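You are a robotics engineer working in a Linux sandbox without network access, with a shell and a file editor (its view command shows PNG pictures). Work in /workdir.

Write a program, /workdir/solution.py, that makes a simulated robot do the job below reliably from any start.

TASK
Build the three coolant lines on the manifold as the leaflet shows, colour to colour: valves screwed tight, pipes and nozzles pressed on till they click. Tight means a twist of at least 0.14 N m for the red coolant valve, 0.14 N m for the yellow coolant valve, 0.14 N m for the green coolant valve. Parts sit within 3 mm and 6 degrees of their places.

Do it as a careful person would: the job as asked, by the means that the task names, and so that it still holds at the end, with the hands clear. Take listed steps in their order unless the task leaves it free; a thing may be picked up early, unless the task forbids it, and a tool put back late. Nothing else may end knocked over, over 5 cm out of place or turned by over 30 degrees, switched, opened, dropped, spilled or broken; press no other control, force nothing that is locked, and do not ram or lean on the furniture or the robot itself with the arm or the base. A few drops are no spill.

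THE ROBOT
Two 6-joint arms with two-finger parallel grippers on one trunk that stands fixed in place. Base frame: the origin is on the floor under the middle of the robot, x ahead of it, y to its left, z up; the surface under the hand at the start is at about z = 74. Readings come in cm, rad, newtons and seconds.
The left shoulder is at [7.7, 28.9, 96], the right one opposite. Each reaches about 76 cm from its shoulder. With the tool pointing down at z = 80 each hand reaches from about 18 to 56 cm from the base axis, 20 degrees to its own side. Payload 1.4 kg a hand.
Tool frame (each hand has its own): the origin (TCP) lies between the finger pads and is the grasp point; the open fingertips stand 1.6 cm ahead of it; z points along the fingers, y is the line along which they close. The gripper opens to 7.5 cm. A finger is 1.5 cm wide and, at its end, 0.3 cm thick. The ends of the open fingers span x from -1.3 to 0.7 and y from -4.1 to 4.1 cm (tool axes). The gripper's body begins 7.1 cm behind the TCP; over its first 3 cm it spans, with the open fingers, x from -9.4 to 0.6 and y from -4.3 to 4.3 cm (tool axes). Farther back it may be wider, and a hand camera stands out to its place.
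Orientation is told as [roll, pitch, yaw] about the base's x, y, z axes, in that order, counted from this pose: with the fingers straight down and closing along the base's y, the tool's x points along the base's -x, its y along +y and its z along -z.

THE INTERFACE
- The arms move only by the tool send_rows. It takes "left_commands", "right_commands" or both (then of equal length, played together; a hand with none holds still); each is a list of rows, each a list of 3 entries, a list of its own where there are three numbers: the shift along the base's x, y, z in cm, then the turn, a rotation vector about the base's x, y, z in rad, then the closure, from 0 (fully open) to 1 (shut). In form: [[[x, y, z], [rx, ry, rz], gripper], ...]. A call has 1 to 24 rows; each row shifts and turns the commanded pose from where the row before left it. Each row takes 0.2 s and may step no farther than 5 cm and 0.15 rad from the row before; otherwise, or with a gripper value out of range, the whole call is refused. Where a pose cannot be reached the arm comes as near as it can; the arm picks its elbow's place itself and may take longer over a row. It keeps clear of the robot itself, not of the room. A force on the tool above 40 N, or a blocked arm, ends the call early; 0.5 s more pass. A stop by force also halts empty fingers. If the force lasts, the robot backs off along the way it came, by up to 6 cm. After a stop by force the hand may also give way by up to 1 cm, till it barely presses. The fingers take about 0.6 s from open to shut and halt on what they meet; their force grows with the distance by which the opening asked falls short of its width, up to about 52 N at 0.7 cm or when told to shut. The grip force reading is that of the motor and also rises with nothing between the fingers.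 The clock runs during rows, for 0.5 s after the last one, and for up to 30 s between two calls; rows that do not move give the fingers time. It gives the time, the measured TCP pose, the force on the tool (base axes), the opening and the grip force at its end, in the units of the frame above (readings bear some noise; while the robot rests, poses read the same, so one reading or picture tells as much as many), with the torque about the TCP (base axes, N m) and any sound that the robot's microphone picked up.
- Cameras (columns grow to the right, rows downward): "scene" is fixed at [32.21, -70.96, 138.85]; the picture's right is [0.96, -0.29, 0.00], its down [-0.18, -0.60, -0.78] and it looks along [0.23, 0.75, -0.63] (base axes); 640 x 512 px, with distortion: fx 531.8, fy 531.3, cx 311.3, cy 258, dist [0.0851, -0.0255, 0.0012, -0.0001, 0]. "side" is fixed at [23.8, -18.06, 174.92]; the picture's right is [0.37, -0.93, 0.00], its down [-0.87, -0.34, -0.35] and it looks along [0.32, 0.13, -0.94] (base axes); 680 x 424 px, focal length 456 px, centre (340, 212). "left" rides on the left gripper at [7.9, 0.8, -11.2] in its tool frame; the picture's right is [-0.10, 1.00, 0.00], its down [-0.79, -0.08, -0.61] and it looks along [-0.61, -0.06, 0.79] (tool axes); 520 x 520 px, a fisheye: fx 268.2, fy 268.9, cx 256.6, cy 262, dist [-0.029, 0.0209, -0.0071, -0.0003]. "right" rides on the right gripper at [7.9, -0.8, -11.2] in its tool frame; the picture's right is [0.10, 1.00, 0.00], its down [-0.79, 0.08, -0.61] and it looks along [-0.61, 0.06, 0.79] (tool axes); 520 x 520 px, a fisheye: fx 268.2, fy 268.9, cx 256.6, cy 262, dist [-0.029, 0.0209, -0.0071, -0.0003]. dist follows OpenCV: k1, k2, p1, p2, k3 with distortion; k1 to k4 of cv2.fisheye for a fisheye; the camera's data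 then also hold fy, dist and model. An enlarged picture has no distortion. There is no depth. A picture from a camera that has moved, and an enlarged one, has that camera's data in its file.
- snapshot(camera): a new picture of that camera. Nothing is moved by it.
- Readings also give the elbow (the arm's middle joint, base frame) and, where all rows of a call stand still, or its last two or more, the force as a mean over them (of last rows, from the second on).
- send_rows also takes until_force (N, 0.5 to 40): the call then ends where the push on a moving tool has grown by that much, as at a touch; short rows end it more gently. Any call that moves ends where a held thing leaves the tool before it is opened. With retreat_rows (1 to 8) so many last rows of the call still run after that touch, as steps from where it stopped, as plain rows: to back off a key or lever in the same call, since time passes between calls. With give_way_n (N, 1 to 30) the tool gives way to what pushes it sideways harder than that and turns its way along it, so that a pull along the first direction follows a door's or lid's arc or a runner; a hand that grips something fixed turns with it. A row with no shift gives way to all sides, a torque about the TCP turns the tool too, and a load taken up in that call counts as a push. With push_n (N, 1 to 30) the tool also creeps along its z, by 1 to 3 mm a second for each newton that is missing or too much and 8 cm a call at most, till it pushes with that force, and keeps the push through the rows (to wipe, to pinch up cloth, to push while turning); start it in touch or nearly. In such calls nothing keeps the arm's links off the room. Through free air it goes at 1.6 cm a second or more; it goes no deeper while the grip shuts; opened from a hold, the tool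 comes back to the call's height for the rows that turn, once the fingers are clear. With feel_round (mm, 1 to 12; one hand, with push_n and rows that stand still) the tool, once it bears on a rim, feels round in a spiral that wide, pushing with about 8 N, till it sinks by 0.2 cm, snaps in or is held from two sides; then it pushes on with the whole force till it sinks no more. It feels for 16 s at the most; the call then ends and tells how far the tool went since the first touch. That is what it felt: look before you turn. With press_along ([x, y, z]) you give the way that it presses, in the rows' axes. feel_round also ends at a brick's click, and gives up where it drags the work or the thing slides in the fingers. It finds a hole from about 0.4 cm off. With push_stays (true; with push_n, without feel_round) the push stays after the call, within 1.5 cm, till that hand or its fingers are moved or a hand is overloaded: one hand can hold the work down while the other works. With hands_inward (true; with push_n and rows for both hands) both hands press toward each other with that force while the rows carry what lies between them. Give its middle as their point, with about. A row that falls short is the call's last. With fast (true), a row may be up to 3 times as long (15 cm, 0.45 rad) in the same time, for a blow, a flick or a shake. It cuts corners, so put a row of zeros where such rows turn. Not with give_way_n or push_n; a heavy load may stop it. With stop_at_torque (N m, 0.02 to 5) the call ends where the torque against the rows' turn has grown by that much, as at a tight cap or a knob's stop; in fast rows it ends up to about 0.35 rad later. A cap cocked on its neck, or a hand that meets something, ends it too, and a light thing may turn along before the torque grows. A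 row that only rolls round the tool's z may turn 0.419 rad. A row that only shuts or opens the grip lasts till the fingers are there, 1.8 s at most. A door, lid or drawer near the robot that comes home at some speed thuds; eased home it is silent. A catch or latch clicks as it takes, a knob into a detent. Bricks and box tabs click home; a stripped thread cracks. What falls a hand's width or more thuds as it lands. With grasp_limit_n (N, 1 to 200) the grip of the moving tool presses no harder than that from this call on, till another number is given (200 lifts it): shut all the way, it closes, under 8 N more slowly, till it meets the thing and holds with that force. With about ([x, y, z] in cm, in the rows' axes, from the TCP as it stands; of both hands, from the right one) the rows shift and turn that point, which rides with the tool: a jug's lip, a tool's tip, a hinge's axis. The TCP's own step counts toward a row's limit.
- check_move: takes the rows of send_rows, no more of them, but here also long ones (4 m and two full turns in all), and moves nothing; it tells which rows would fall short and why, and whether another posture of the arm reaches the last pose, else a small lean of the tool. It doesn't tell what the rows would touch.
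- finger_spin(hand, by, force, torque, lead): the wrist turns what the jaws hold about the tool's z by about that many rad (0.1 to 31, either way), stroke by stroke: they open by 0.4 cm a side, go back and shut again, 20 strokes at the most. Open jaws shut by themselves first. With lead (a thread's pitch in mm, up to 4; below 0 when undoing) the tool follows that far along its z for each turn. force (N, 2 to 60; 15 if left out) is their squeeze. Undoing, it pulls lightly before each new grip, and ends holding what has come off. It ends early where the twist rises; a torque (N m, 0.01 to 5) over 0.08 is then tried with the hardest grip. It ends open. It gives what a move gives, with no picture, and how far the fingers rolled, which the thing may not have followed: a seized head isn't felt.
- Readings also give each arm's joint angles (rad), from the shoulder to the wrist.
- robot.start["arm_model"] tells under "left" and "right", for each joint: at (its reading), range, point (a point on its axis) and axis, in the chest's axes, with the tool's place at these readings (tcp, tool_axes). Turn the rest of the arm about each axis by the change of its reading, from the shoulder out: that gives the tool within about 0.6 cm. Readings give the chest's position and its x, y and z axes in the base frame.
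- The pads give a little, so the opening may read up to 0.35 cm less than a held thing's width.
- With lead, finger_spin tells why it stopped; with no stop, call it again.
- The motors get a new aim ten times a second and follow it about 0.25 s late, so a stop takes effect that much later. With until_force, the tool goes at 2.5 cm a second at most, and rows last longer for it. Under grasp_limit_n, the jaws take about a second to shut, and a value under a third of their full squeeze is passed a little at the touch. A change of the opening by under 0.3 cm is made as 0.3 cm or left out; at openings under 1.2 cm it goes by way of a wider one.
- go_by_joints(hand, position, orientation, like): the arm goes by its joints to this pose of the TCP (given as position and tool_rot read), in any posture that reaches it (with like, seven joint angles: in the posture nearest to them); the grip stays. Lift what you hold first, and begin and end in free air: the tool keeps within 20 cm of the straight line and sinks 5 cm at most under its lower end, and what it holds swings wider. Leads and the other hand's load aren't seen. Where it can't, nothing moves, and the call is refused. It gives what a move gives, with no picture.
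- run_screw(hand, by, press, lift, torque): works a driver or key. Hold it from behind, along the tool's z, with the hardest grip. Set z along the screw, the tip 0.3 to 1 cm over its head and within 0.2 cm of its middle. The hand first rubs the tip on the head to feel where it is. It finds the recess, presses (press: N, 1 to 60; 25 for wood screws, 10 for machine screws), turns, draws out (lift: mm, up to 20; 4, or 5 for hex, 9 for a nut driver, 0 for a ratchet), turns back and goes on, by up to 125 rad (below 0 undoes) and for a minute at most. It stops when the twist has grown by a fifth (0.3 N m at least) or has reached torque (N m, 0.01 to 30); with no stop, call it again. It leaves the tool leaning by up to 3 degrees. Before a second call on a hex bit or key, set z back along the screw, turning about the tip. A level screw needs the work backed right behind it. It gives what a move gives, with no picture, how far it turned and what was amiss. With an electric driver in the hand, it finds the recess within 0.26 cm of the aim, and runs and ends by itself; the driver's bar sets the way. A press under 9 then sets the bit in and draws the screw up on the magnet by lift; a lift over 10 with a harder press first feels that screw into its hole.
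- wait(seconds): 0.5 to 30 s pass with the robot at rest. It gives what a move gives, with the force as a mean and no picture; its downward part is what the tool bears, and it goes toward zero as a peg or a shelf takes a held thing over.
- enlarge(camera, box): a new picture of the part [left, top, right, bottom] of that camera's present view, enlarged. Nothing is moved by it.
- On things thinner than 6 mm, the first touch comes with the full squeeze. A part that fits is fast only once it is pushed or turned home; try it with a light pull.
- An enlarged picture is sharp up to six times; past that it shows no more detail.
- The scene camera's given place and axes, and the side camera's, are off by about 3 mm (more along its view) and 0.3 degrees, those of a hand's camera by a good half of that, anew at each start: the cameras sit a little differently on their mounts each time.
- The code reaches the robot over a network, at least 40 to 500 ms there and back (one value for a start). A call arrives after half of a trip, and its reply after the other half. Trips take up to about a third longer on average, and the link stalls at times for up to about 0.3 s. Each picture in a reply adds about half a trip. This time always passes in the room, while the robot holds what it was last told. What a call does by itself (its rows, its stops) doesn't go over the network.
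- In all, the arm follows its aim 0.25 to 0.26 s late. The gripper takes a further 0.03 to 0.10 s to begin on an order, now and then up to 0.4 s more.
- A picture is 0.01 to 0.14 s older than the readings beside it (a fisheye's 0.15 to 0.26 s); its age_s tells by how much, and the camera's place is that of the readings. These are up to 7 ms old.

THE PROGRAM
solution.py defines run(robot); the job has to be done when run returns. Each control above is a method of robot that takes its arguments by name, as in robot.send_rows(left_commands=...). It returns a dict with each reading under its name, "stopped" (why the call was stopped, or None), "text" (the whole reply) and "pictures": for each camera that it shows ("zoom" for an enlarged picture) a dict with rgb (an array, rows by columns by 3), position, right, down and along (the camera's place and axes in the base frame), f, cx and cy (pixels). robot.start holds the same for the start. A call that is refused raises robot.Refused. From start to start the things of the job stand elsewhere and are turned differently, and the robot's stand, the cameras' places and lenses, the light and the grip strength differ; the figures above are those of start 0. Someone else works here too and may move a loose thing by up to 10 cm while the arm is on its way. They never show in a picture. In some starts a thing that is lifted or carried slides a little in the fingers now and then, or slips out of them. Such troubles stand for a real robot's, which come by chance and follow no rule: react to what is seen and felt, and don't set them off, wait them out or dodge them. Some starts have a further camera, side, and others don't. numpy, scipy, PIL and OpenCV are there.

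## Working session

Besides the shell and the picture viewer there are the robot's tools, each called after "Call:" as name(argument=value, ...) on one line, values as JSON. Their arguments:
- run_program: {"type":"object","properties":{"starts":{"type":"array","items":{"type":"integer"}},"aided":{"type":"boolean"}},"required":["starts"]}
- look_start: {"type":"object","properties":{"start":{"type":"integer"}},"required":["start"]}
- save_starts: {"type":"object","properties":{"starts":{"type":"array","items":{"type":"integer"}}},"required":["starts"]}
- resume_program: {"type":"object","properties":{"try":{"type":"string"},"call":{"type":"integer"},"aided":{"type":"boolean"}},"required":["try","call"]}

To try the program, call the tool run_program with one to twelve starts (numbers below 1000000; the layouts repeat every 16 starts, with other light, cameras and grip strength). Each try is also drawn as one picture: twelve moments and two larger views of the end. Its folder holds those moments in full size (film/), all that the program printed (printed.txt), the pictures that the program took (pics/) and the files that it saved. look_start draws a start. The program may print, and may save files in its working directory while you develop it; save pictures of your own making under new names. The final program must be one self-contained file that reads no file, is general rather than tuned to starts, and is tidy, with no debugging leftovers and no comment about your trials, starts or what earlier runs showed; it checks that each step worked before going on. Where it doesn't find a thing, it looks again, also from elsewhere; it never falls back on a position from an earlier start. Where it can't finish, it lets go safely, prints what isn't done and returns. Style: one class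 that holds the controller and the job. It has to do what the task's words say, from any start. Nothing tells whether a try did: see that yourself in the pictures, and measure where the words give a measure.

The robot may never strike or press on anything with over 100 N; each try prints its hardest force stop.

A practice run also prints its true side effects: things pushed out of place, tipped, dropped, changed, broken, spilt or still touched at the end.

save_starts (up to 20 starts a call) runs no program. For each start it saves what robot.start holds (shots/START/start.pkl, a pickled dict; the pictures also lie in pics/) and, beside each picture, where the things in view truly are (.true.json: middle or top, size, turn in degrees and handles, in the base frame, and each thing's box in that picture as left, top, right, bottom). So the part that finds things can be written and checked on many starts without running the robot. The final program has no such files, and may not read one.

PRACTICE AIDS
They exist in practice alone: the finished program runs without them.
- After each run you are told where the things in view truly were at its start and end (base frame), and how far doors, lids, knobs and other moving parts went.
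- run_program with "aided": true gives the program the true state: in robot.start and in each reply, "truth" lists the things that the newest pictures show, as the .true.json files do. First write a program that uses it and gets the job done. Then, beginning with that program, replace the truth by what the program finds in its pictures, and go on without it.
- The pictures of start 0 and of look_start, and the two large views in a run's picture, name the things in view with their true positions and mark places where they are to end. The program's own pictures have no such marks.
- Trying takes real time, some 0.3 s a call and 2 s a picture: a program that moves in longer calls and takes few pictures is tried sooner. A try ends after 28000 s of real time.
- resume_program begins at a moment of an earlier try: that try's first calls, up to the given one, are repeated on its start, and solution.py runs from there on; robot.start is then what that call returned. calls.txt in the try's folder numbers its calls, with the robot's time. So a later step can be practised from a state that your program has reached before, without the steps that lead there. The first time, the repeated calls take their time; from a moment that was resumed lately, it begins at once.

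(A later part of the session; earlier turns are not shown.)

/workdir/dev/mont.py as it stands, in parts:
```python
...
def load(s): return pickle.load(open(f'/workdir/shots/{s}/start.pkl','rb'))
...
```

View /workdir/dev/m0.png

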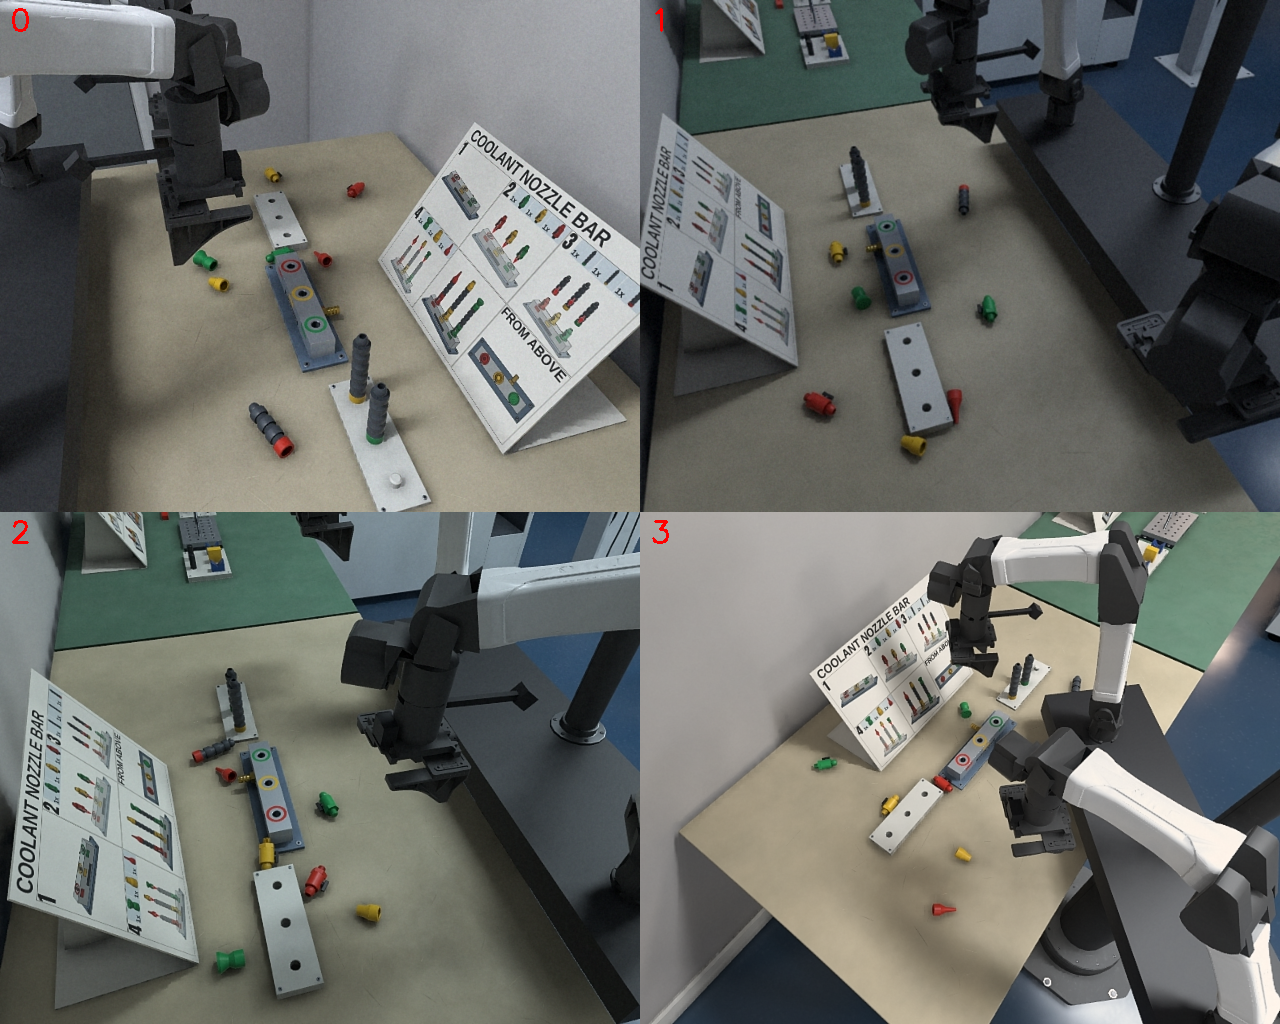

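View /workdir/dev/m1.png

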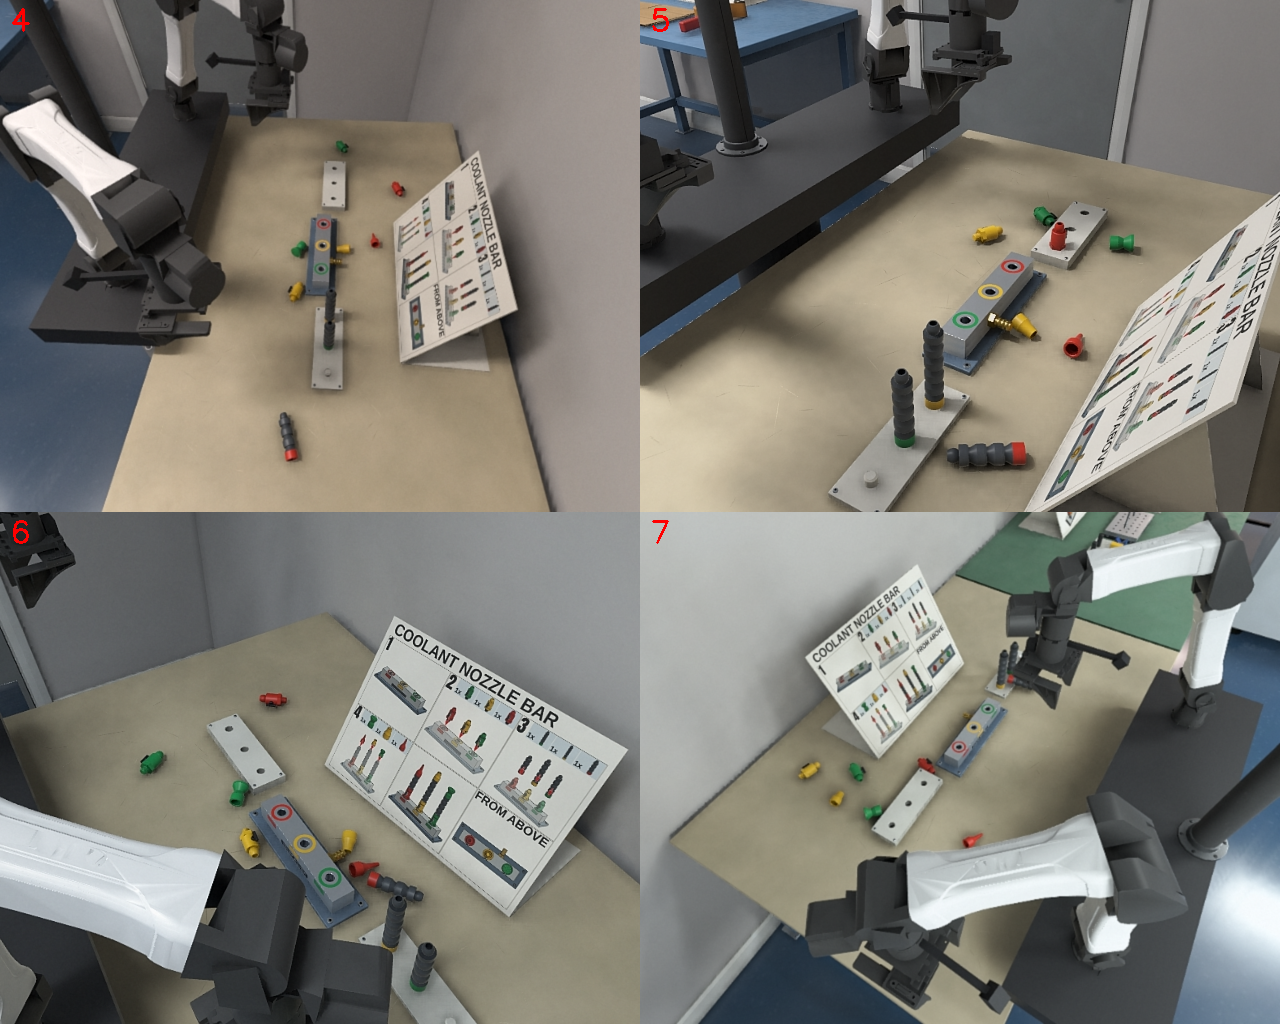

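View /workdir/dev/m2.png

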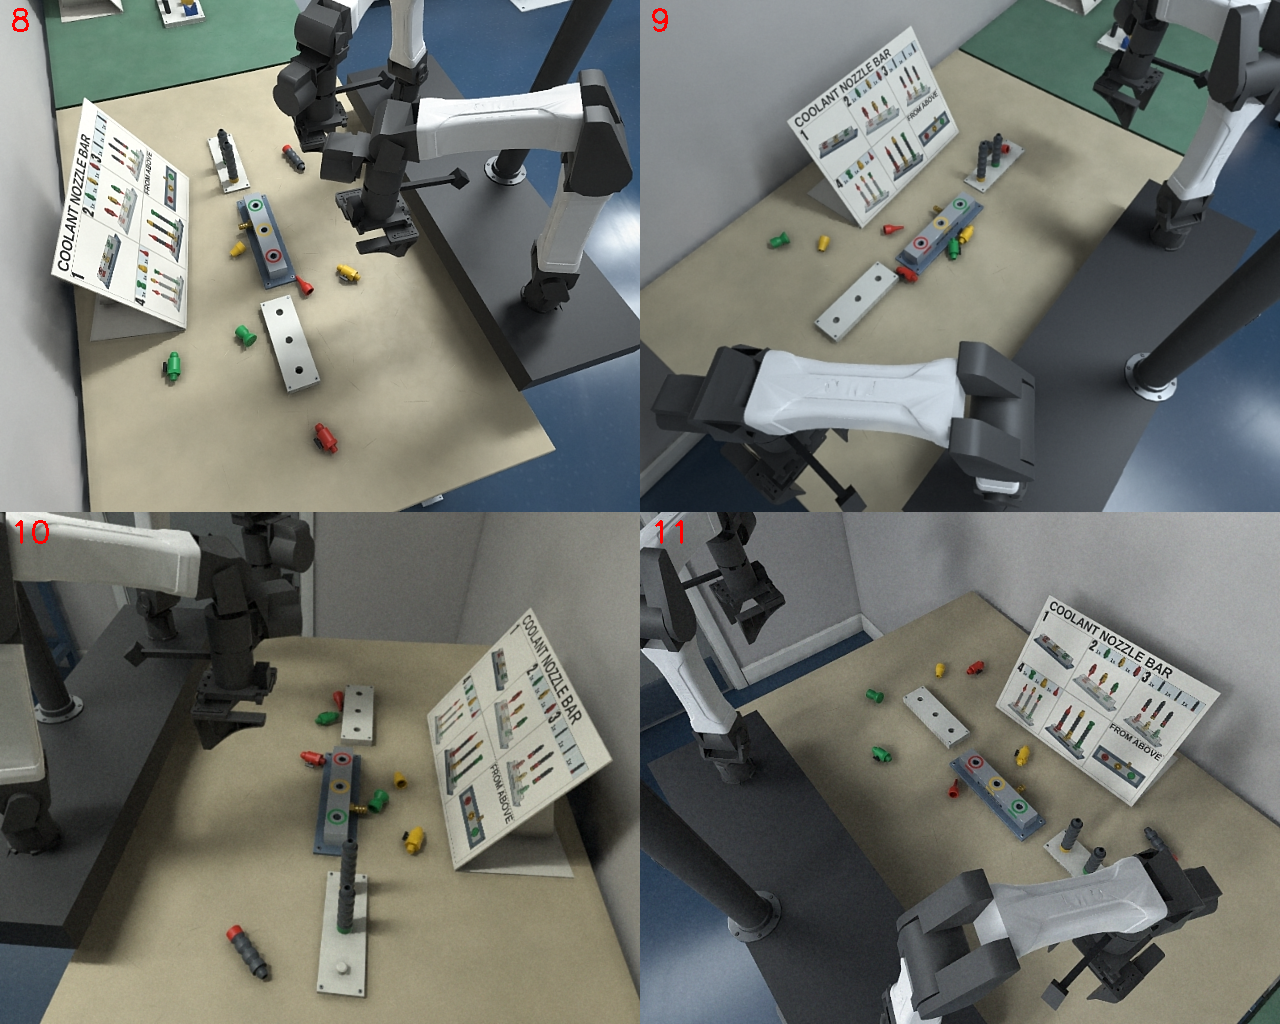

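View /workdir/dev/m3.png

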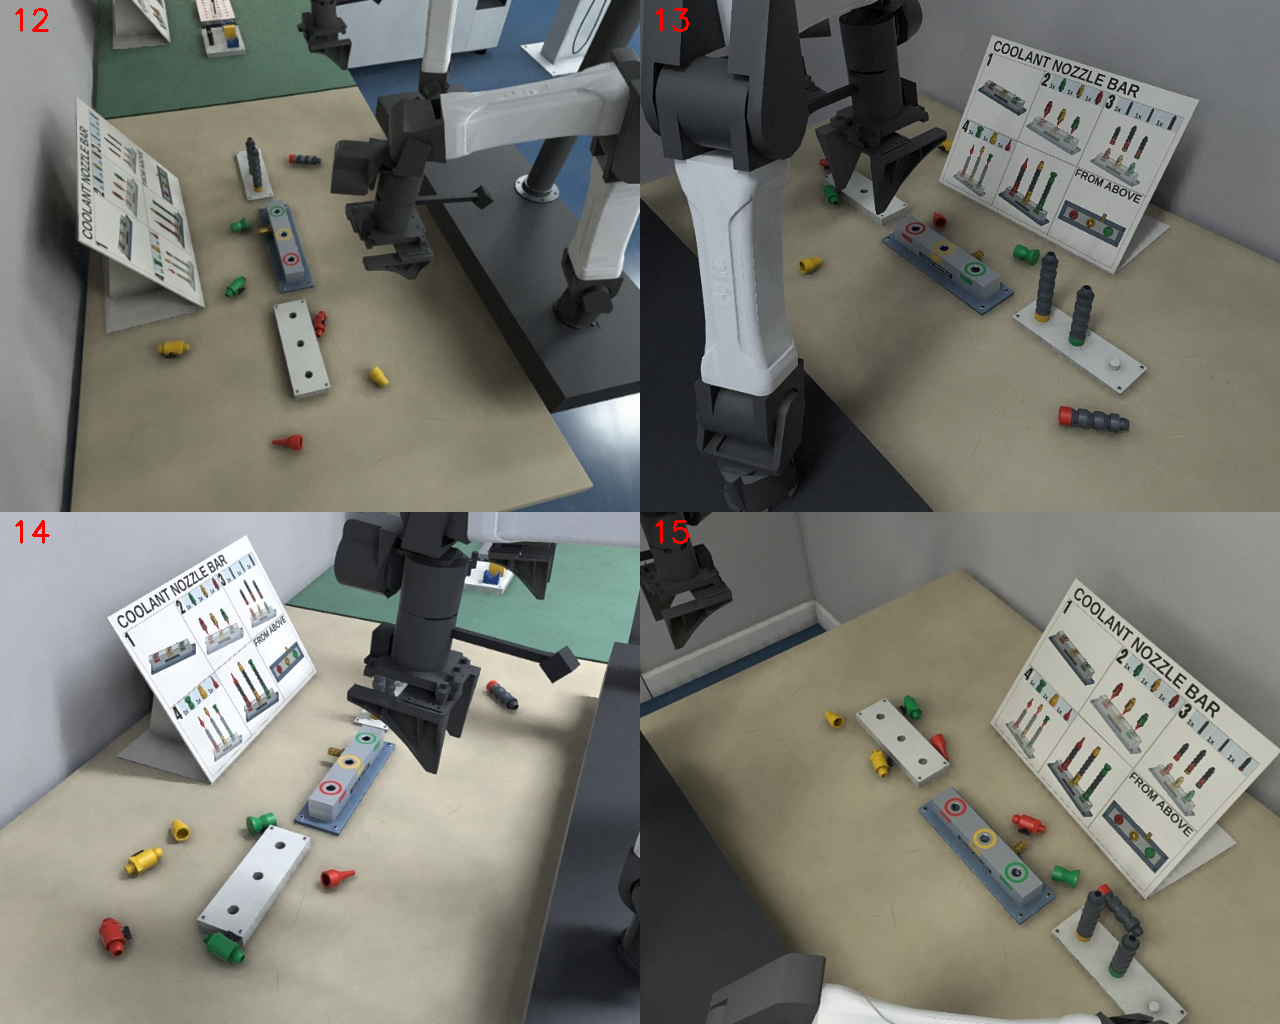

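```bash
cd /workdir; cat > solution.py <<'E'
import numpy as np, pickle
def run(robot):
    for cam,box in [('scene',[340,520-512,640,320]),('scene',[520-640+465,0,640,300])][:0]:
        pass
    for cam,box in [('scene',[320,60,640,410]),('scene',[420,120,520,220]),('scene',[495,155,595,255]),('scene',[345,190,445,290]),('scene',[385,240,485,340]),('scene',[245,275,385,410]),('scene',[140,180,320,400]),('scene',[225,175,300,250]),('scene',[340,290,440,390])]:
        r=robot.enlarge(camera=cam,box=box)
        p=r['pictures']['zoom']
        print({k:(v if k!='rgb' else v.shape) for k,v in p.items()}, r.get('time_s'), r['text'])
    print(robot.start['truth'])
    print(dir(robot))
E
```

```text
(no output)
```

Call:
run_program(starts=[15], aided=true)

```text
start 15: the program ran to its end; ended at 2 s after 9 calls; force stops 0; side effects: none; picture: runs/002_start15/film.png
truly, at the start (base frame, cm): red coolant valve middle [58.4, -8.5, 75.2], turned -152.0 degrees; short jointed pipe middle [59.2, -28.1, 75.2], turned -94.0 degrees; red needle nozzle middle [57.2, 13.2, 74.9], turned -103.0 degrees; yellow coolant valve middle [46.8, 16.9, 75.2], turned -19.0 degrees; long jointed pipe middle [52.5, -27.4, 81.1], turned -90.0 degrees; yellow wide nozzle middle [45.6, 30.9, 75.1], turned 92.0 degrees; green coolant valve middle [58.3, 24.4, 75.2], turned 165.0 degrees; medium jointed pipe middle [52.5, -34.0, 80.1], turned -90.0 degrees; green shower nozzle middle [56.8, -19.0, 75.3], turned 32.0 degrees
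truly, at the end (base frame, cm): red coolant valve middle [58.4, -8.5, 75.2], turned -152.0 degrees; short jointed pipe middle [59.2, -28.1, 75.2], turned -94.0 degrees; red needle nozzle middle [57.2, 13.2, 74.9], turned -103.0 degrees; yellow coolant valve middle [46.8, 16.9, 75.2], turned -19.0 degrees; long jointed pipe middle [52.5, -27.4, 81.1], turned -90.0 degrees; yellow wide nozzle middle [45.6, 30.9, 75.1], turned 92.0 degrees; green coolant valve middle [58.3, 24.4, 75.2], turned 165.0 degrees; medium jointed pipe middle [52.5, -34.0, 80.1], turned -90.0 degrees; green shower nozzle middle [56.8, -19.0, 75.3], turned 32.0 degrees
 0.481 , -0.7939]), 'f': 1595.4, 'cx': 508.5, 'cy': 181.8, 'age_s': 0.059, 'rgb': (512, 640, 3)} None 2.33 times; it has an f, cx and cy of its own
{'position': array([ 11.25, -49.03, 169.73]), 'right': array([ 0.7911, -0.6117,  0.    ]), 'down': array([-0.4857, -0.6281, -0.608 ]), 'along': array([ 0.3719,  0.481 , -0.7939]), 'f': 4669.2, 'cx': 652.4, 'cy': 566.5, 'age_s': 0.043, 'rgb': (512, 640, 3)} None 6.83 times; it has an f, cx and cy of its own
{'position': array([ 11.25, -49.03, 169.73]), 'right': array([ 0.7911, -0.6117,  0.    ]), 'down': array([-0.4857, -0.6281, -0.608 ]), 'along': array([ 0.3719,  0.481 , -0.7939]), 'f': 3513.3, 'cx': -82.8, 'cy': -163.9, 'age_s': 0.037, 'rgb': (512, 640, 3)} None 5.14 times; it has an f, cx and cy of its own
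[{'name': 'red coolant valve', 'centre': [58.4, -8.5, 75.2], 'size': [2.4, 3.4, 5.6], 'yaw': -152.0, 'tilt': 90, 'foot_top_z': [73.9, 76.5]}, {'name': 'short jointed pipe', 'centre': [59.2, -28.1, 75.2], 'size': [2.4, 2.4, 8.7], 'yaw': -94.0, 'tilt': 90, 'foot_top_z': [74.0, 76.4]}, {'name': 'red needle nozzle', 'centre': [57.2, 13.2, 74.9], 'size': [2.4, 2.4, 5.0], 'yaw': -103.0, 'tilt': 104, 'foot_top_z': [73.1, 76.7]}, {'name': 'yellow coolant valve', 'centre': [46.8, 16.9, 75.2], 'size': [2.4, 3.4, 5.6], 'yaw': -19.0, 'tilt': 90, 'foot_top_z': [73.9, 76.5]}, {'name': 'long jointed pipe', 'centre': [52.5, -27.4, 81.1], 'size': [2.4, 2.4, 12.7], 'yaw': -90.0, 'tilt': 0, 'foot_top_z': [74.8, 87.5]}, {'name': 'yellow wide nozzle', 'centre': [45.6, 30.9, 75.1], 'size': [2.4, 2.4, 3.4], 'yaw': 92.0, 'tilt': 102, 'foot_top_z': [73.6, 76.6]}, {'name': 'green coolant valve', 'centre': [58.3, 24.4, 75.2], 'size': [2.4, 3.4, 5.6], 'yaw': 165.0, 'tilt': 90, 'foot_top_z': [73.9, 76.5]}, {'name': 'medium jointed pipe', 'centre': [52.5, -34.0, 80.1], 'size': [2.4, 2.4, 10.7], 'yaw': -90.0, 'tilt': 0, 'foot_top_z': [74.8, 85.5]}, {'name': 'green shower nozzle', 'centre': [56.8, -19.0, 75.3], 'size': [3.0, 3.0, 3.8], 'yaw': 32.0, 'tilt': 85, 'foot_top_z': [73.3, 77.3]}]
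['Refused', '__class__', '__delattr__', '__dict__', '__dir__', '__doc__', '__eq__', '__firstlineno__', '__format__', '__ge__', '__getattr__', '__getattribute__', '__getstate__', '__gt__', '__hash__', '__init__', '__init_subclass__', '__le__', '__lt__', '__module__', '__ne__', '__new__', '__reduce__', '__reduce_ex__', '__repr__', '__setattr__', '__sizeof__', '__static_attributes__', '__str__', '__subclasshook__', '__weakref__', '_answer', '_n', 'start']
```

```bash
cd /workdir; find runs -type f | head -50; cat runs/002_start15/printed.txt | head -3; cat runs/002_start15/calls.txt; python3 - <<'E'
import cv2,glob,numpy as np
f=sorted(glob.glob('runs/002_start15/pics/*zoom*.png'))
print(f)
ims=[cv2.imread(x) for x in f]
cv2.imwrite('dev/a.png',np.vstack([np.hstack(ims[1:3]),np.hstack(ims[3:5])]))
cv2.imwrite('dev/b.png',np.vstack([np.hstack(ims[5:7]),np.hstack(ims[7:9])]))
E
```

```text
runs/002_start15/film/01_0s.png
runs/002_start15/film/03_0s.png
runs/002_start15/film/07_2s.png
runs/002_start15/film/06_2s.png
runs/002_start15/film/09_2s.png
runs/002_start15/film/02_0s.png
runs/002_start15/film/00_0s.png
runs/002_start15/film/04_0s.png
runs/002_start15/film/05_0s.png
runs/002_start15/film/10_2s.png
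runs/002_start15/film/11_2s.png
runs/002_start15/film/08_2s.png
runs/002_start15/calls.txt
runs/002_start15/solution.py
runs/002_start15/printed.txt
runs/002_start15/pics/007_zoom.json
runs/002_start15/pics/004_zoom.png
runs/002_start15/pics/008_zoom.png
runs/002_start15/pics/000_scene.png
runs/002_start15/pics/003_zoom.json
runs/002_start15/pics/005_zoom.png
runs/002_start15/pics/000_left.json
runs/002_start15/pics/000_left.png
runs/002_start15/pics/002_zoom.json
runs/002_start15/pics/000_scene.json
runs/002_start15/pics/007_zoom.png
runs/002_start15/pics/008_zoom.json
runs/002_start15/pics/009_zoom.png
runs/002_start15/pics/000_right.png
runs/002_start15/pics/001_zoom.png
runs/002_start15/pics/001_zoom.json
runs/002_start15/pics/006_zoom.json
runs/002_start15/pics/006_zoom.png
runs/002_start15/pics/004_zoom.json
runs/002_start15/pics/000_side.json
runs/002_start15/pics/003_zoom.png
runs/002_start15/pics/009_zoom.json
runs/002_start15/pics/002_zoom.png
runs/002_start15/pics/005_zoom.json
runs/002_start15/pics/000_right.json
runs/002_start15/pics/000_side.png
runs/002_start15/film.png
{'position': array([ 11.25, -49.03, 169.73]), 'right': array([ 0.7911, -0.6117,  0.    ]), 'down': array([-0.4857, -0.6281, -0.608 ]), 'along': array([ 0.3719,  0.481 , -0.7939]), 'f': 1005.2, 'cx': 164.3, 'cy': 289.4, 'age_s': 0.089, 'rgb': (512, 640, 3)} None 1.47 times; it has an f, cx and cy of its own
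{'position': array([ 11.25, -49.03, 169.73]), 'right': array([ 0.7911, -0.6117,  0.    ]), 'down': array([-0.4857, -0.6281, -0.608 ]), 'along': array([ 0.3719,  0.481 , -0.7939]), 'f': 3513.3, 'cx': -489.9, 'cy': 706.0, 'age_s': 0.083, 'rgb': (512, 640, 3)} None 5.14 times; it has an f, cx and cy of its own
{'position': array([ 11.25, -49.03, 169.73]), 'right': array([ 0.7911, -0.6117,  0.    ]), 'down': array([-0.4857, -0.6281, -0.608 ]), 'along': array([ 0.3719,  0.481 , -0.7939]), 'f': 3524.7, 'cx': -871.3, 'cy': 527.7, 'age_s': 0.067, 'rgb': (512, 640, 3)} None 5.15 times; it has an f, cx and cy of its own
1 0.1 s enlarge
2 0.4 s enlarge
3 0.7 s enlarge
4 0.9 s enlarge
5 1.2 s enlarge
6 1.4 s enlarge
7 1.6 s enlarge
8 1.9 s enlarge
9 2.2 s enlarge
['runs/002_start15/pics/001_zoom.png', 'runs/002_start15/pics/002_zoom.png', 'runs/002_start15/pics/003_zoom.png', 'runs/002_start15/pics/004_zoom.png', 'runs/002_start15/pics/005_zoom.png', 'runs/002_start15/pics/006_zoom.png', 'runs/002_start15/pics/007_zoom.png', 'runs/002_start15/pics/008_zoom.png', 'runs/002_start15/pics/009_zoom.png']
```

View /workdir/dev/a.png

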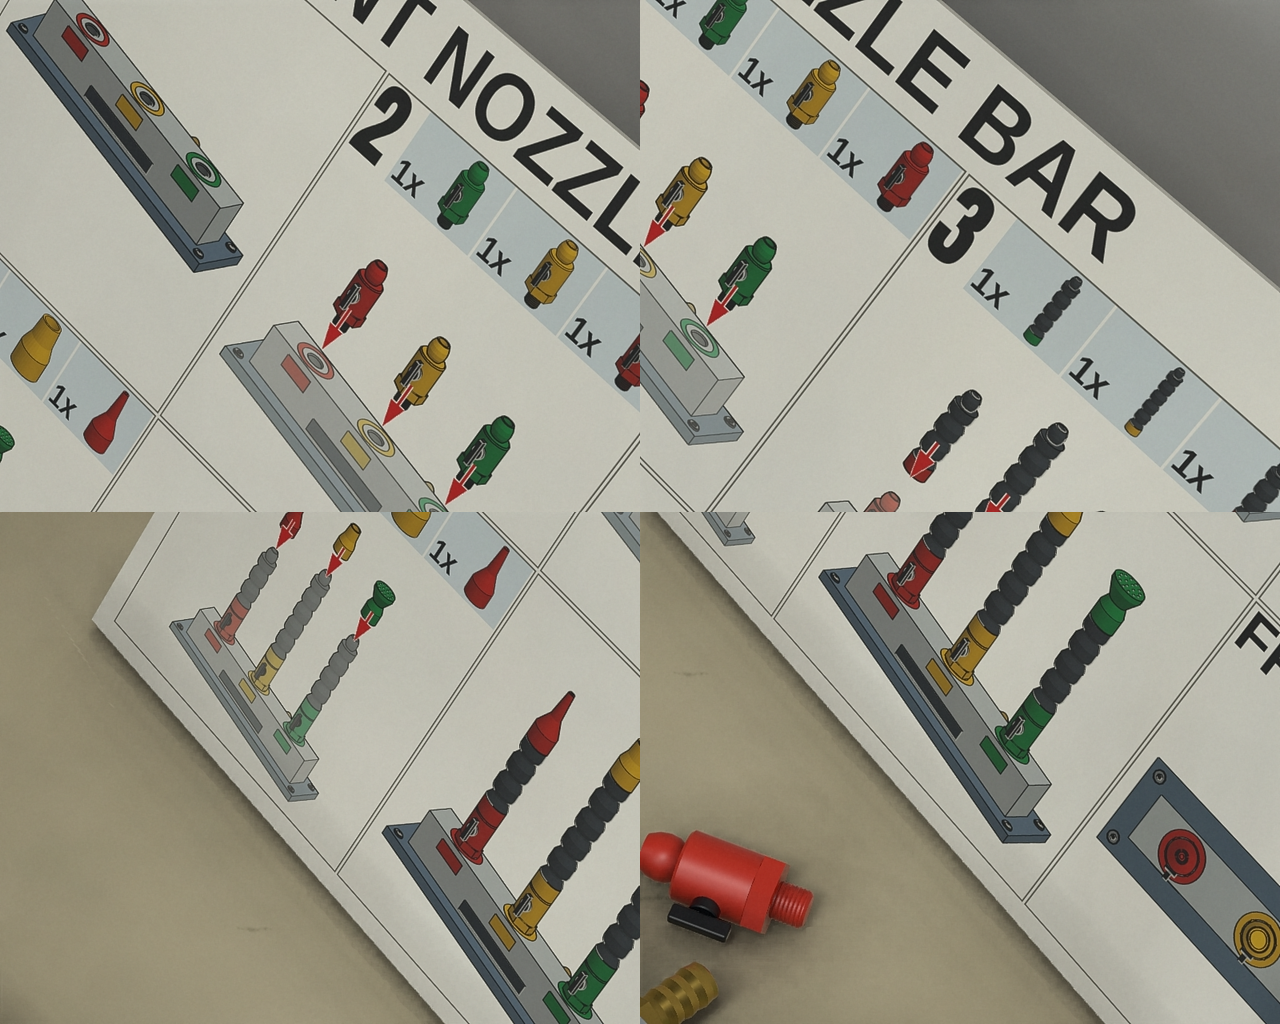

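View /workdir/dev/b.png

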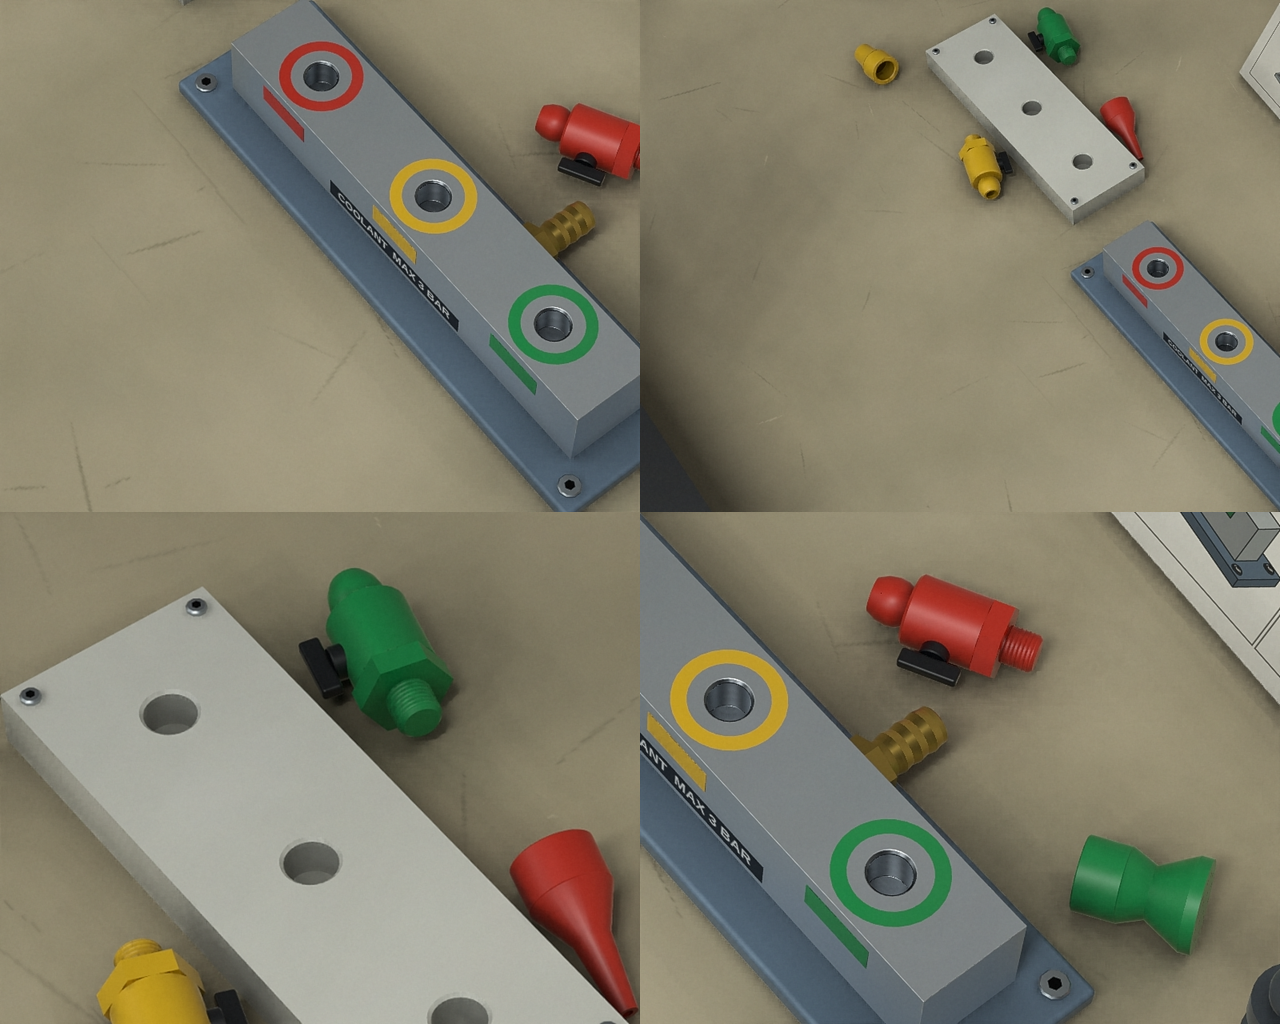

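```bash
cd /workdir; cat > dev/cam.py <<'E'
import numpy as np, cv2, json, pickle, glob
class Cam:
    def __init__(s,p):
        s.p=np.array(p['position'],float); R=np.array([p['right'],p['down'],p['along']],float).T
        u,_,v=np.linalg.svd(R); s.R=u@v
        s.fx=p['f']; s.fy=p.get('fy',p['f']); s.cx=p['cx']; s.cy=p['cy']; s.model=p.get('model'); s.d=np.array(p.get('dist',[0]*5),float)
        s.rgb=p.get('rgb')
    def proj(s,X):
        return s.pix((np.asarray(X,float)-s.p)@s.R)
    def pix(s,c):
        if s.model=='fisheye':
            r=np.hypot(c[...,0],c[...,1])+1e-12; t=np.arctan2(r,c[...,2]); t2=t*t
            k=t*(1+t2*(s.d[0]+t2*(s.d[1]+t2*(s.d[2]+t2*s.d[3]))))/r
            x,y=c[...,0]*k,c[...,1]*k
        else:
            x,y=c[...,0]/c[...,2],c[...,1]/c[...,2]
            if s.model=='radial':
                r2=x*x+y*y; k=1+r2*(s.d[0]+r2*(s.d[1]+r2*s.d[4]))
                x,y=x*k+2*s.d[2]*x*y+s.d[3]*(r2+2*x*x), y*k+s.d[2]*(r2+2*y*y)+2*s.d[3]*x*y
        return np.stack([s.fx*x+s.cx,s.fy*y+s.cy],-1)
    def ray(s,uv):
        uv=np.asarray(uv,float); x=(uv[...,0]-s.cx)/s.fx; y=(uv[...,1]-s.cy)/s.fy
        if s.model=='fisheye':
            rd=np.hypot(x,y)+1e-12; t=rd.copy()
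            for _ in range(8):
                t2=t*t; t=rd/(1+t2*(s.d[0]+t2*(s.d[1]+t2*(s.d[2]+t2*s.d[3]))))
            c=np.stack([x/rd*np.sin(t),y/rd*np.sin(t),np.cos(t)],-1)
        else:
            if s.model=='radial':
                x0,y0=x,y
                for _ in range(8):
                    r2=x*x+y*y; k=1+r2*(s.d[0]+r2*(s.d[1]+r2*s.d[4]))
                    x,y=(x0-2*s.d[2]*x*y-s.d[3]*(r2+2*x*x))/k,(y0-s.d[2]*(r2+2*y*y)-2*s.d[3]*x*y)/k
            c=np.stack([x,y,np.ones_like(x)],-1); c/=np.linalg.norm(c,axis=-1,keepdims=True)
        return c@s.R.T
    def onz(s,uv,z):
        d=s.ray(uv); return s.p+d*((z-s.p[2])/d[...,2])[...,None]
def loadpic(png):
    p=json.load(open(png[:-4]+'.json')); p['rgb']=cv2.imread(png)[:,:,::-1].copy(); return p
E
cat > solution.py <<'E'
import numpy as np, pickle, time
def box(p,X,r):
    R=np.array([p['right'],p['down'],p['along']]); c=R@(np.array(X)-p['position'])
    x,y=c[0]/c[2],c[1]/c[2]; r2=x*x+y*y
    k=1+p['dist'][0]*r2+p['dist'][1]*r2*r2 if 'dist' in p else 1
    u,v=p['f']*x*k+p['cx'],p['f']*y*k+p['cy']; h=r*p['f']/c[2]
    H,W=p['rgb'].shape[:2]
    return [int(max(0,u-h)),int(max(0,v-h)),int(min(W,u+h)),int(min(H,v+h))]
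def run(robot):
    S=robot.start; T={t['name']:t for t in S['truth']}
    y0=T['long jointed pipe']['centre'][1]
    out=[]
    for cam in ['side','scene']:
        for n,X,r in [(n,t['centre'],7) for n,t in T.items()]+[('man',[52.5,y0+20,76],14),('vh',[52.5,y0+46.5,75],12),('ph',[52.5,y0-6.5,78],13)]:
            t=time.time()
            try: p=robot.enlarge(camera=cam,box=box(S['pictures'][cam],X,r))['pictures']['zoom']
            except robot.Refused as e: print(n,e); continue
            out.append((cam,n,p)); print(cam,n,p['rgb'].shape,p['f'],round(time.time()-t,2))
    pickle.dump((S,out),open('z.pkl','wb'))
E
python3 - <<'E'
import sys; sys.path.insert(0,'/workdir/dev')
from cam import *
from scipy.optimize import least_squares
from scipy.spatial.transform import Rotation as Ro
np.set_printoptions(precision=2,suppress=True)
for s in range(16):
    d=pickle.load(open(f'/workdir/shots/{s}/start.pkl','rb'))
    for c in ['left','right']:
        cam=Cam(d['pictures'][c]); T=json.load(open(f'/workdir/shots/{s}/pics/000_{c}.true.json'))['things']
        e=[np.array([(t['box'][0]+t['box'][2])/2,(t['box'][1]+t['box'][3])/2])-cam.proj(t['centre']) for t in T]
        print(s,c,len(e),np.median(e,0) if e else None, np.std(e,0) if e else None)
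E
```

```text
Traceback (most recent call last):
  File "<stdin>", line 10, in <module>
KeyError: 'box'
```

Call:
run_program(starts=[15,9,11], aided=true)

```text
start 15: the program ran to its end; ended at 6 s after 24 calls; force stops 0; side effects: none; picture: runs/003_start15/film.png
truly, at the start (base frame, cm): red coolant valve middle [58.4, -8.5, 75.2], turned -152.0 degrees; short jointed pipe middle [59.2, -28.1, 75.2], turned -94.0 degrees; red needle nozzle middle [57.2, 13.2, 74.9], turned -103.0 degrees; yellow coolant valve middle [46.8, 16.9, 75.2], turned -19.0 degrees; long jointed pipe middle [52.5, -27.4, 81.1], turned -90.0 degrees; yellow wide nozzle middle [45.6, 30.9, 75.1], turned 92.0 degrees; green coolant valve middle [58.3, 24.4, 75.2], turned 165.0 degrees; medium jointed pipe middle [52.5, -34.0, 80.1], turned -90.0 degrees; green shower nozzle middle [56.8, -19.0, 75.3], turned 32.0 degrees
truly, at the end (base frame, cm): red coolant valve middle [58.4, -8.5, 75.2], turned -152.0 degrees; short jointed pipe middle [59.2, -28.1, 75.2], turned -94.0 degrees; red needle nozzle middle [57.2, 13.2, 74.9], turned -103.0 degrees; yellow coolant valve middle [46.8, 16.9, 75.2], turned -19.0 degrees; long jointed pipe middle [52.5, -27.4, 81.1], turned -90.0 degrees; yellow wide nozzle middle [45.6, 30.9, 75.1], turned 92.0 degrees; green coolant valve middle [58.3, 24.4, 75.2], turned 165.0 degrees; medium jointed pipe middle [52.5, -34.0, 80.1], turned -90.0 degrees; green shower nozzle middle [56.8, -19.0, 75.3], turned 32.0 degrees
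side red coolant valve (424, 680, 3) 3526.8 1.58
side short jointed pipe (424, 680, 3) 3615.0 1.19
side red needle nozzle (424, 680, 3) 3362.7 1.06
side yellow coolant valve (424, 680, 3) 3286.3 0.88
side long jointed pipe (424, 680, 3) 3362.7 1.03
side yellow wide nozzle (424, 680, 3) 3286.3 0.97
side green coolant valve (424, 680, 3) 3362.7 0.87
side medium jointed pipe (424, 680, 3) 3442.8 0.91
side green shower nozzle (424, 680, 3) 3526.8 1.03
side man (424, 680, 3) 1742.1 1.19
side vh (424, 680, 3) 1954.0 0.82
side ph (424, 680, 3) 1928.0 1.05
scene red coolant valve (512, 640, 3) 4126.2 1.36
scene short jointed pipe (512, 640, 3) 3793.4 1.55
scene red needle nozzle (512, 640, 3) 4430.2 1.07
scene yellow coolant valve (512, 640, 3) 4376.5 1.27
scene long jointed pipe (512, 640, 3) 3533.4 1.12
scene yellow wide nozzle (512, 640, 3) 4614.4 1.39
scene green coolant valve (512, 640, 3) 4674.2 1.16
scene medium jointed pipe (512, 640, 3) 3476.6 1.38
scene green shower nozzle (512, 640, 3) 3910.0 1.48
scene man (512, 640, 3) 2020.7 1.54
scene vh (512, 640, 3) 2634.4 1.08
scene ph (512, 640, 3) 2241.5 1.33

start 9: the program ran to its end; ended at 14 s after 24 calls; force stops 0; side effects: none; picture: runs/003_start9/film.png
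truly, at the start (base frame, cm): red coolant valve middle [48.3, 7.5, 75.5], turned -80.0 degrees; short jointed pipe middle [56.1, -38.4, 75.9], turned 4.0 degrees; red needle nozzle middle [59.6, -0.8, 74.9], turned -120.0 degrees; yellow coolant valve middle [44.7, -10.2, 75.2], turned 8.0 degrees; long jointed pipe middle [52.5, -27.4, 81.1], turned -90.0 degrees; yellow wide nozzle middle [69.8, 13.4, 75.1], turned 117.0 degrees; green coolant valve middle [43.9, -5.3, 75.1], turned -146.0 degrees; medium jointed pipe middle [52.5, -34.0, 80.1], turned -90.0 degrees; green shower nozzle middle [78.4, 19.1, 75.4], turned 67.0 degrees
truly, at the end (base frame, cm): red coolant valve middle [48.3, 7.5, 75.5], turned -80.0 degrees; short jointed pipe middle [56.1, -38.4, 75.9], turned 4.0 degrees; red needle nozzle middle [59.6, -0.8, 74.9], turned -120.0 degrees; yellow coolant valve middle [44.7, -10.2, 75.2], turned 8.0 degrees; long jointed pipe middle [52.5, -27.4, 81.1], turned -90.0 degrees; yellow wide nozzle middle [69.8, 13.4, 75.1], turned 117.0 degrees; green coolant valve middle [43.9, -5.3, 75.1], turned -146.0 degrees; medium jointed pipe middle [52.5, -34.0, 80.1], turned -90.0 degrees; green shower nozzle middle [78.4, 19.1, 75.4], turned 67.0 degrees
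side red coolant valve (424, 680, 3) 3487.3 1.43
side short jointed pipe (424, 680, 3) 3296.2 1.51
side red needle nozzle (424, 680, 3) 3437.5 1.6
side yellow coolant valve (424, 680, 3) 3437.5 1.54
side long jointed pipe (424, 680, 3) 3208.3 1.21
side yellow wide nozzle (424, 680, 3) 3487.3 1.27
side green coolant valve (424, 680, 3) 3437.5 1.38
side medium jointed pipe (424, 680, 3) 3208.3 1.1
side green shower nozzle (424, 680, 3) 3487.3 1.01
side man (424, 680, 3) 1706.5 1.75
side vh (424, 680, 3) 2074.3 1.74
side ph (424, 680, 3) 1756.4 1.2
scene red coolant valve (512, 640, 3) 3928.5 1.82
scene short jointed pipe (512, 640, 3) 4761.2 1.63
scene red needle nozzle (512, 640, 3) 4215.5 1.48
scene yellow coolant valve (512, 640, 3) 4138.4 1.93
scene long jointed pipe (512, 640, 3) 4404.8 1.57
scene yellow wide nozzle (512, 640, 3) 4081.0 1.86
scene green coolant valve (512, 640, 3) 4064.2 1.59
scene medium jointed pipe (512, 640, 3) 4485.4 1.82
scene green shower nozzle (512, 640, 3) 4167.8 1.56
scene man (512, 640, 3) 2089.8 2.04
scene vh (512, 640, 3) 2232.5 1.42
scene ph (512, 640, 3) 2454.1 1.56

start 11: the program ran to its end; ended at 11 s after 24 calls; force stops 0; side effects: none; picture: runs/003_start11/film.png
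truly, at the start (base frame, cm): red coolant valve middle [71.5, 30.4, 75.2], turned -88.0 degrees; short jointed pipe middle [68.5, -34.2, 75.2], turned 77.0 degrees; red needle nozzle middle [43.2, 4.2, 74.9], turned 67.0 degrees; yellow coolant valve middle [61.5, 1.1, 75.2], turned 119.0 degrees; long jointed pipe middle [52.5, -22.4, 81.1], turned -90.0 degrees; yellow wide nozzle middle [63.0, 35.9, 75.1], turned -139.0 degrees; green coolant valve middle [34.5, 22.3, 75.2], turned -166.0 degrees; medium jointed pipe middle [52.5, -29.0, 80.1], turned -90.0 degrees; green shower nozzle middle [43.9, 39.3, 75.4], turned 110.0 degrees
truly, at the end (base frame, cm): red coolant valve middle [71.5, 30.4, 75.2], turned -88.0 degrees; short jointed pipe middle [68.5, -34.2, 75.2], turned 77.0 degrees; red needle nozzle middle [43.2, 4.2, 74.9], turned 67.0 degrees; yellow coolant valve middle [61.5, 1.1, 75.2], turned 119.0 degrees; long jointed pipe middle [52.5, -22.4, 81.1], turned -90.0 degrees; yellow wide nozzle middle [63.0, 35.9, 75.1], turned -139.0 degrees; green coolant valve middle [34.5, 22.3, 75.2], turned -166.0 degrees; medium jointed pipe middle [52.5, -29.0, 80.1], turned -90.0 degrees; green shower nozzle middle [43.9, 39.3, 75.4], turned 110.0 degrees
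side red coolant valve (424, 680, 3) 3525.7 1.34
side short jointed pipe (424, 680, 3) 3864.7 1.48
side red needle nozzle (424, 680, 3) 3525.7 1.17
side yellow coolant valve (424, 680, 3) 3653.9 1.17
side long jointed pipe (424, 680, 3) 3525.7 1.17
side yellow wide nozzle (424, 680, 3) 3464.9 1.22
side green coolant valve (424, 680, 3) 3349.4 0.92
side medium jointed pipe (424, 680, 3) 3588.7 1.29
side green shower nozzle (424, 680, 3) 3241.4 1.28
side man (424, 680, 3) 1778.5 1.22
side vh (424, 680, 3) 1989.8 1.24
side ph (424, 680, 3) 1970.3 1.48
scene red coolant valve (512, 640, 3) 4886.6 1.76
scene short jointed pipe (512, 640, 3) 3841.2 1.49
scene red needle nozzle (512, 640, 3) 4123.3 1.52
scene yellow coolant valve (512, 640, 3) 4343.7 1.38
scene long jointed pipe (512, 640, 3) 3599.4 1.66
scene yellow wide nozzle (512, 640, 3) 4886.6 1.49
scene green coolant valve (512, 640, 3) 4265.7 1.53
scene medium jointed pipe (512, 640, 3) 3612.1 1.52
scene green shower nozzle (512, 640, 3) 4686.4 1.55
scene man (512, 640, 3) 2064.4 1.9
scene vh (512, 640, 3) 2639.6 1.33
scene ph (512, 640, 3) 1967.1 1.67
```

```bash
cd /workdir; ls runs/003_start15; python3 - <<'E'
import sys; sys.path.insert(0,'/workdir/dev')
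from cam import *
rows=[]
for s in [15,11]:
    S,out=pickle.load(open(f'runs/003_start{s}/z.pkl','rb'))
    ims=[p['rgb'][62:362,190:490,::-1] for c,n,p in out[:9]]
    rows+= [np.hstack(ims[:5]),np.hstack(ims[5:]+[ims[0]*0])]
cv2.imwrite('dev/a.png',np.vstack(rows))
np.set_printoptions(precision=1,suppress=True)
for s in range(16):
    d=pickle.load(open(f'/workdir/shots/{s}/start.pkl','rb'))
    o=[]
    for c in ['left','right']:
        cam=Cam(d['pictures'][c]); T=json.load(open(f'/workdir/shots/{s}/pics/000_{c}.true.json'))['things']
        e=[np.array([(t['box'][0]+t['box'][2])/2,(t['box'][1]+t['box'][3])/2])-cam.proj(t['centre']) for t in T if 'box' in t]
        o.append((len(e),np.median(e,0) if e else None, np.std(e,0) if e else None))
    print(s,*o[0],'|',*o[1])
E
```

```text
calls.txt
film
film.png
pics
printed.txt
solution.py
z.pkl
0 8 [-1.7  6.2] [3.5 8.1] | 6 [-2.3  7.8] [2.2 3.2]
1 7 [ 1.7 -3.6] [3. 4.] | 7 [3.7 3.2] [3.1 5.3]
2 9 [-4.  -9.5] [1.4 1.5] | 6 [-2.3  1.7] [1.6 1.1]
3 7 [-4.   0.5] [8.4 2.4] | 7 [ 3.8 -5.2] [ 9.9 16. ]
4 7 [-1.1 10.3] [1.3 6.5] | 7 [-2.3  3.4] [3.  5.7]
5 7 [-5.9 -9.5] [2.1 3.9] | 7 [-2.   4.6] [0.5 1. ]
6 8 [-19.8  -2.9] [2.5 1.5] | 7 [-2.3 -1. ] [4.8 2. ]
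7 5 [ 5.4 -5.6] [2.6 2.5] | 4 [10.3  3.7] [1.4 3. ]
8 8 [-4. -7.] [ 3.8 10. ] | 6 [ 0.8 -3.9] [3. 8.]
9 7 [-3.6 -6.7] [0.6 1.5] | 8 [-2.2 -5.9] [1.6 0.7]
10 7 [ 0.3 -9.5] [2.1 2. ] | 8 [5.9 3.8] [2.4 8.4]
11 8 [-3.  -7.8] [0.9 1.4] | 8 [-1.2  4.7] [2.7 4.2]
12 9 [ 9.3 -7.7] [3.3 5.9] | 7 [-5.7  3.5] [0.7 1. ]
13 7 [ 4.3 -0.6] [2.  3.8] | 6 [5.2 2. ] [3.3 9.4]
14 8 [ 8.2 -6.3] [2.  7.9] | 8 [-7.9 16.9] [4.8 8.4]
15 7 [ 5.9 15. ] [2.7 3.3] | 5 [3.2 8.8] [1.7 2.9]
```

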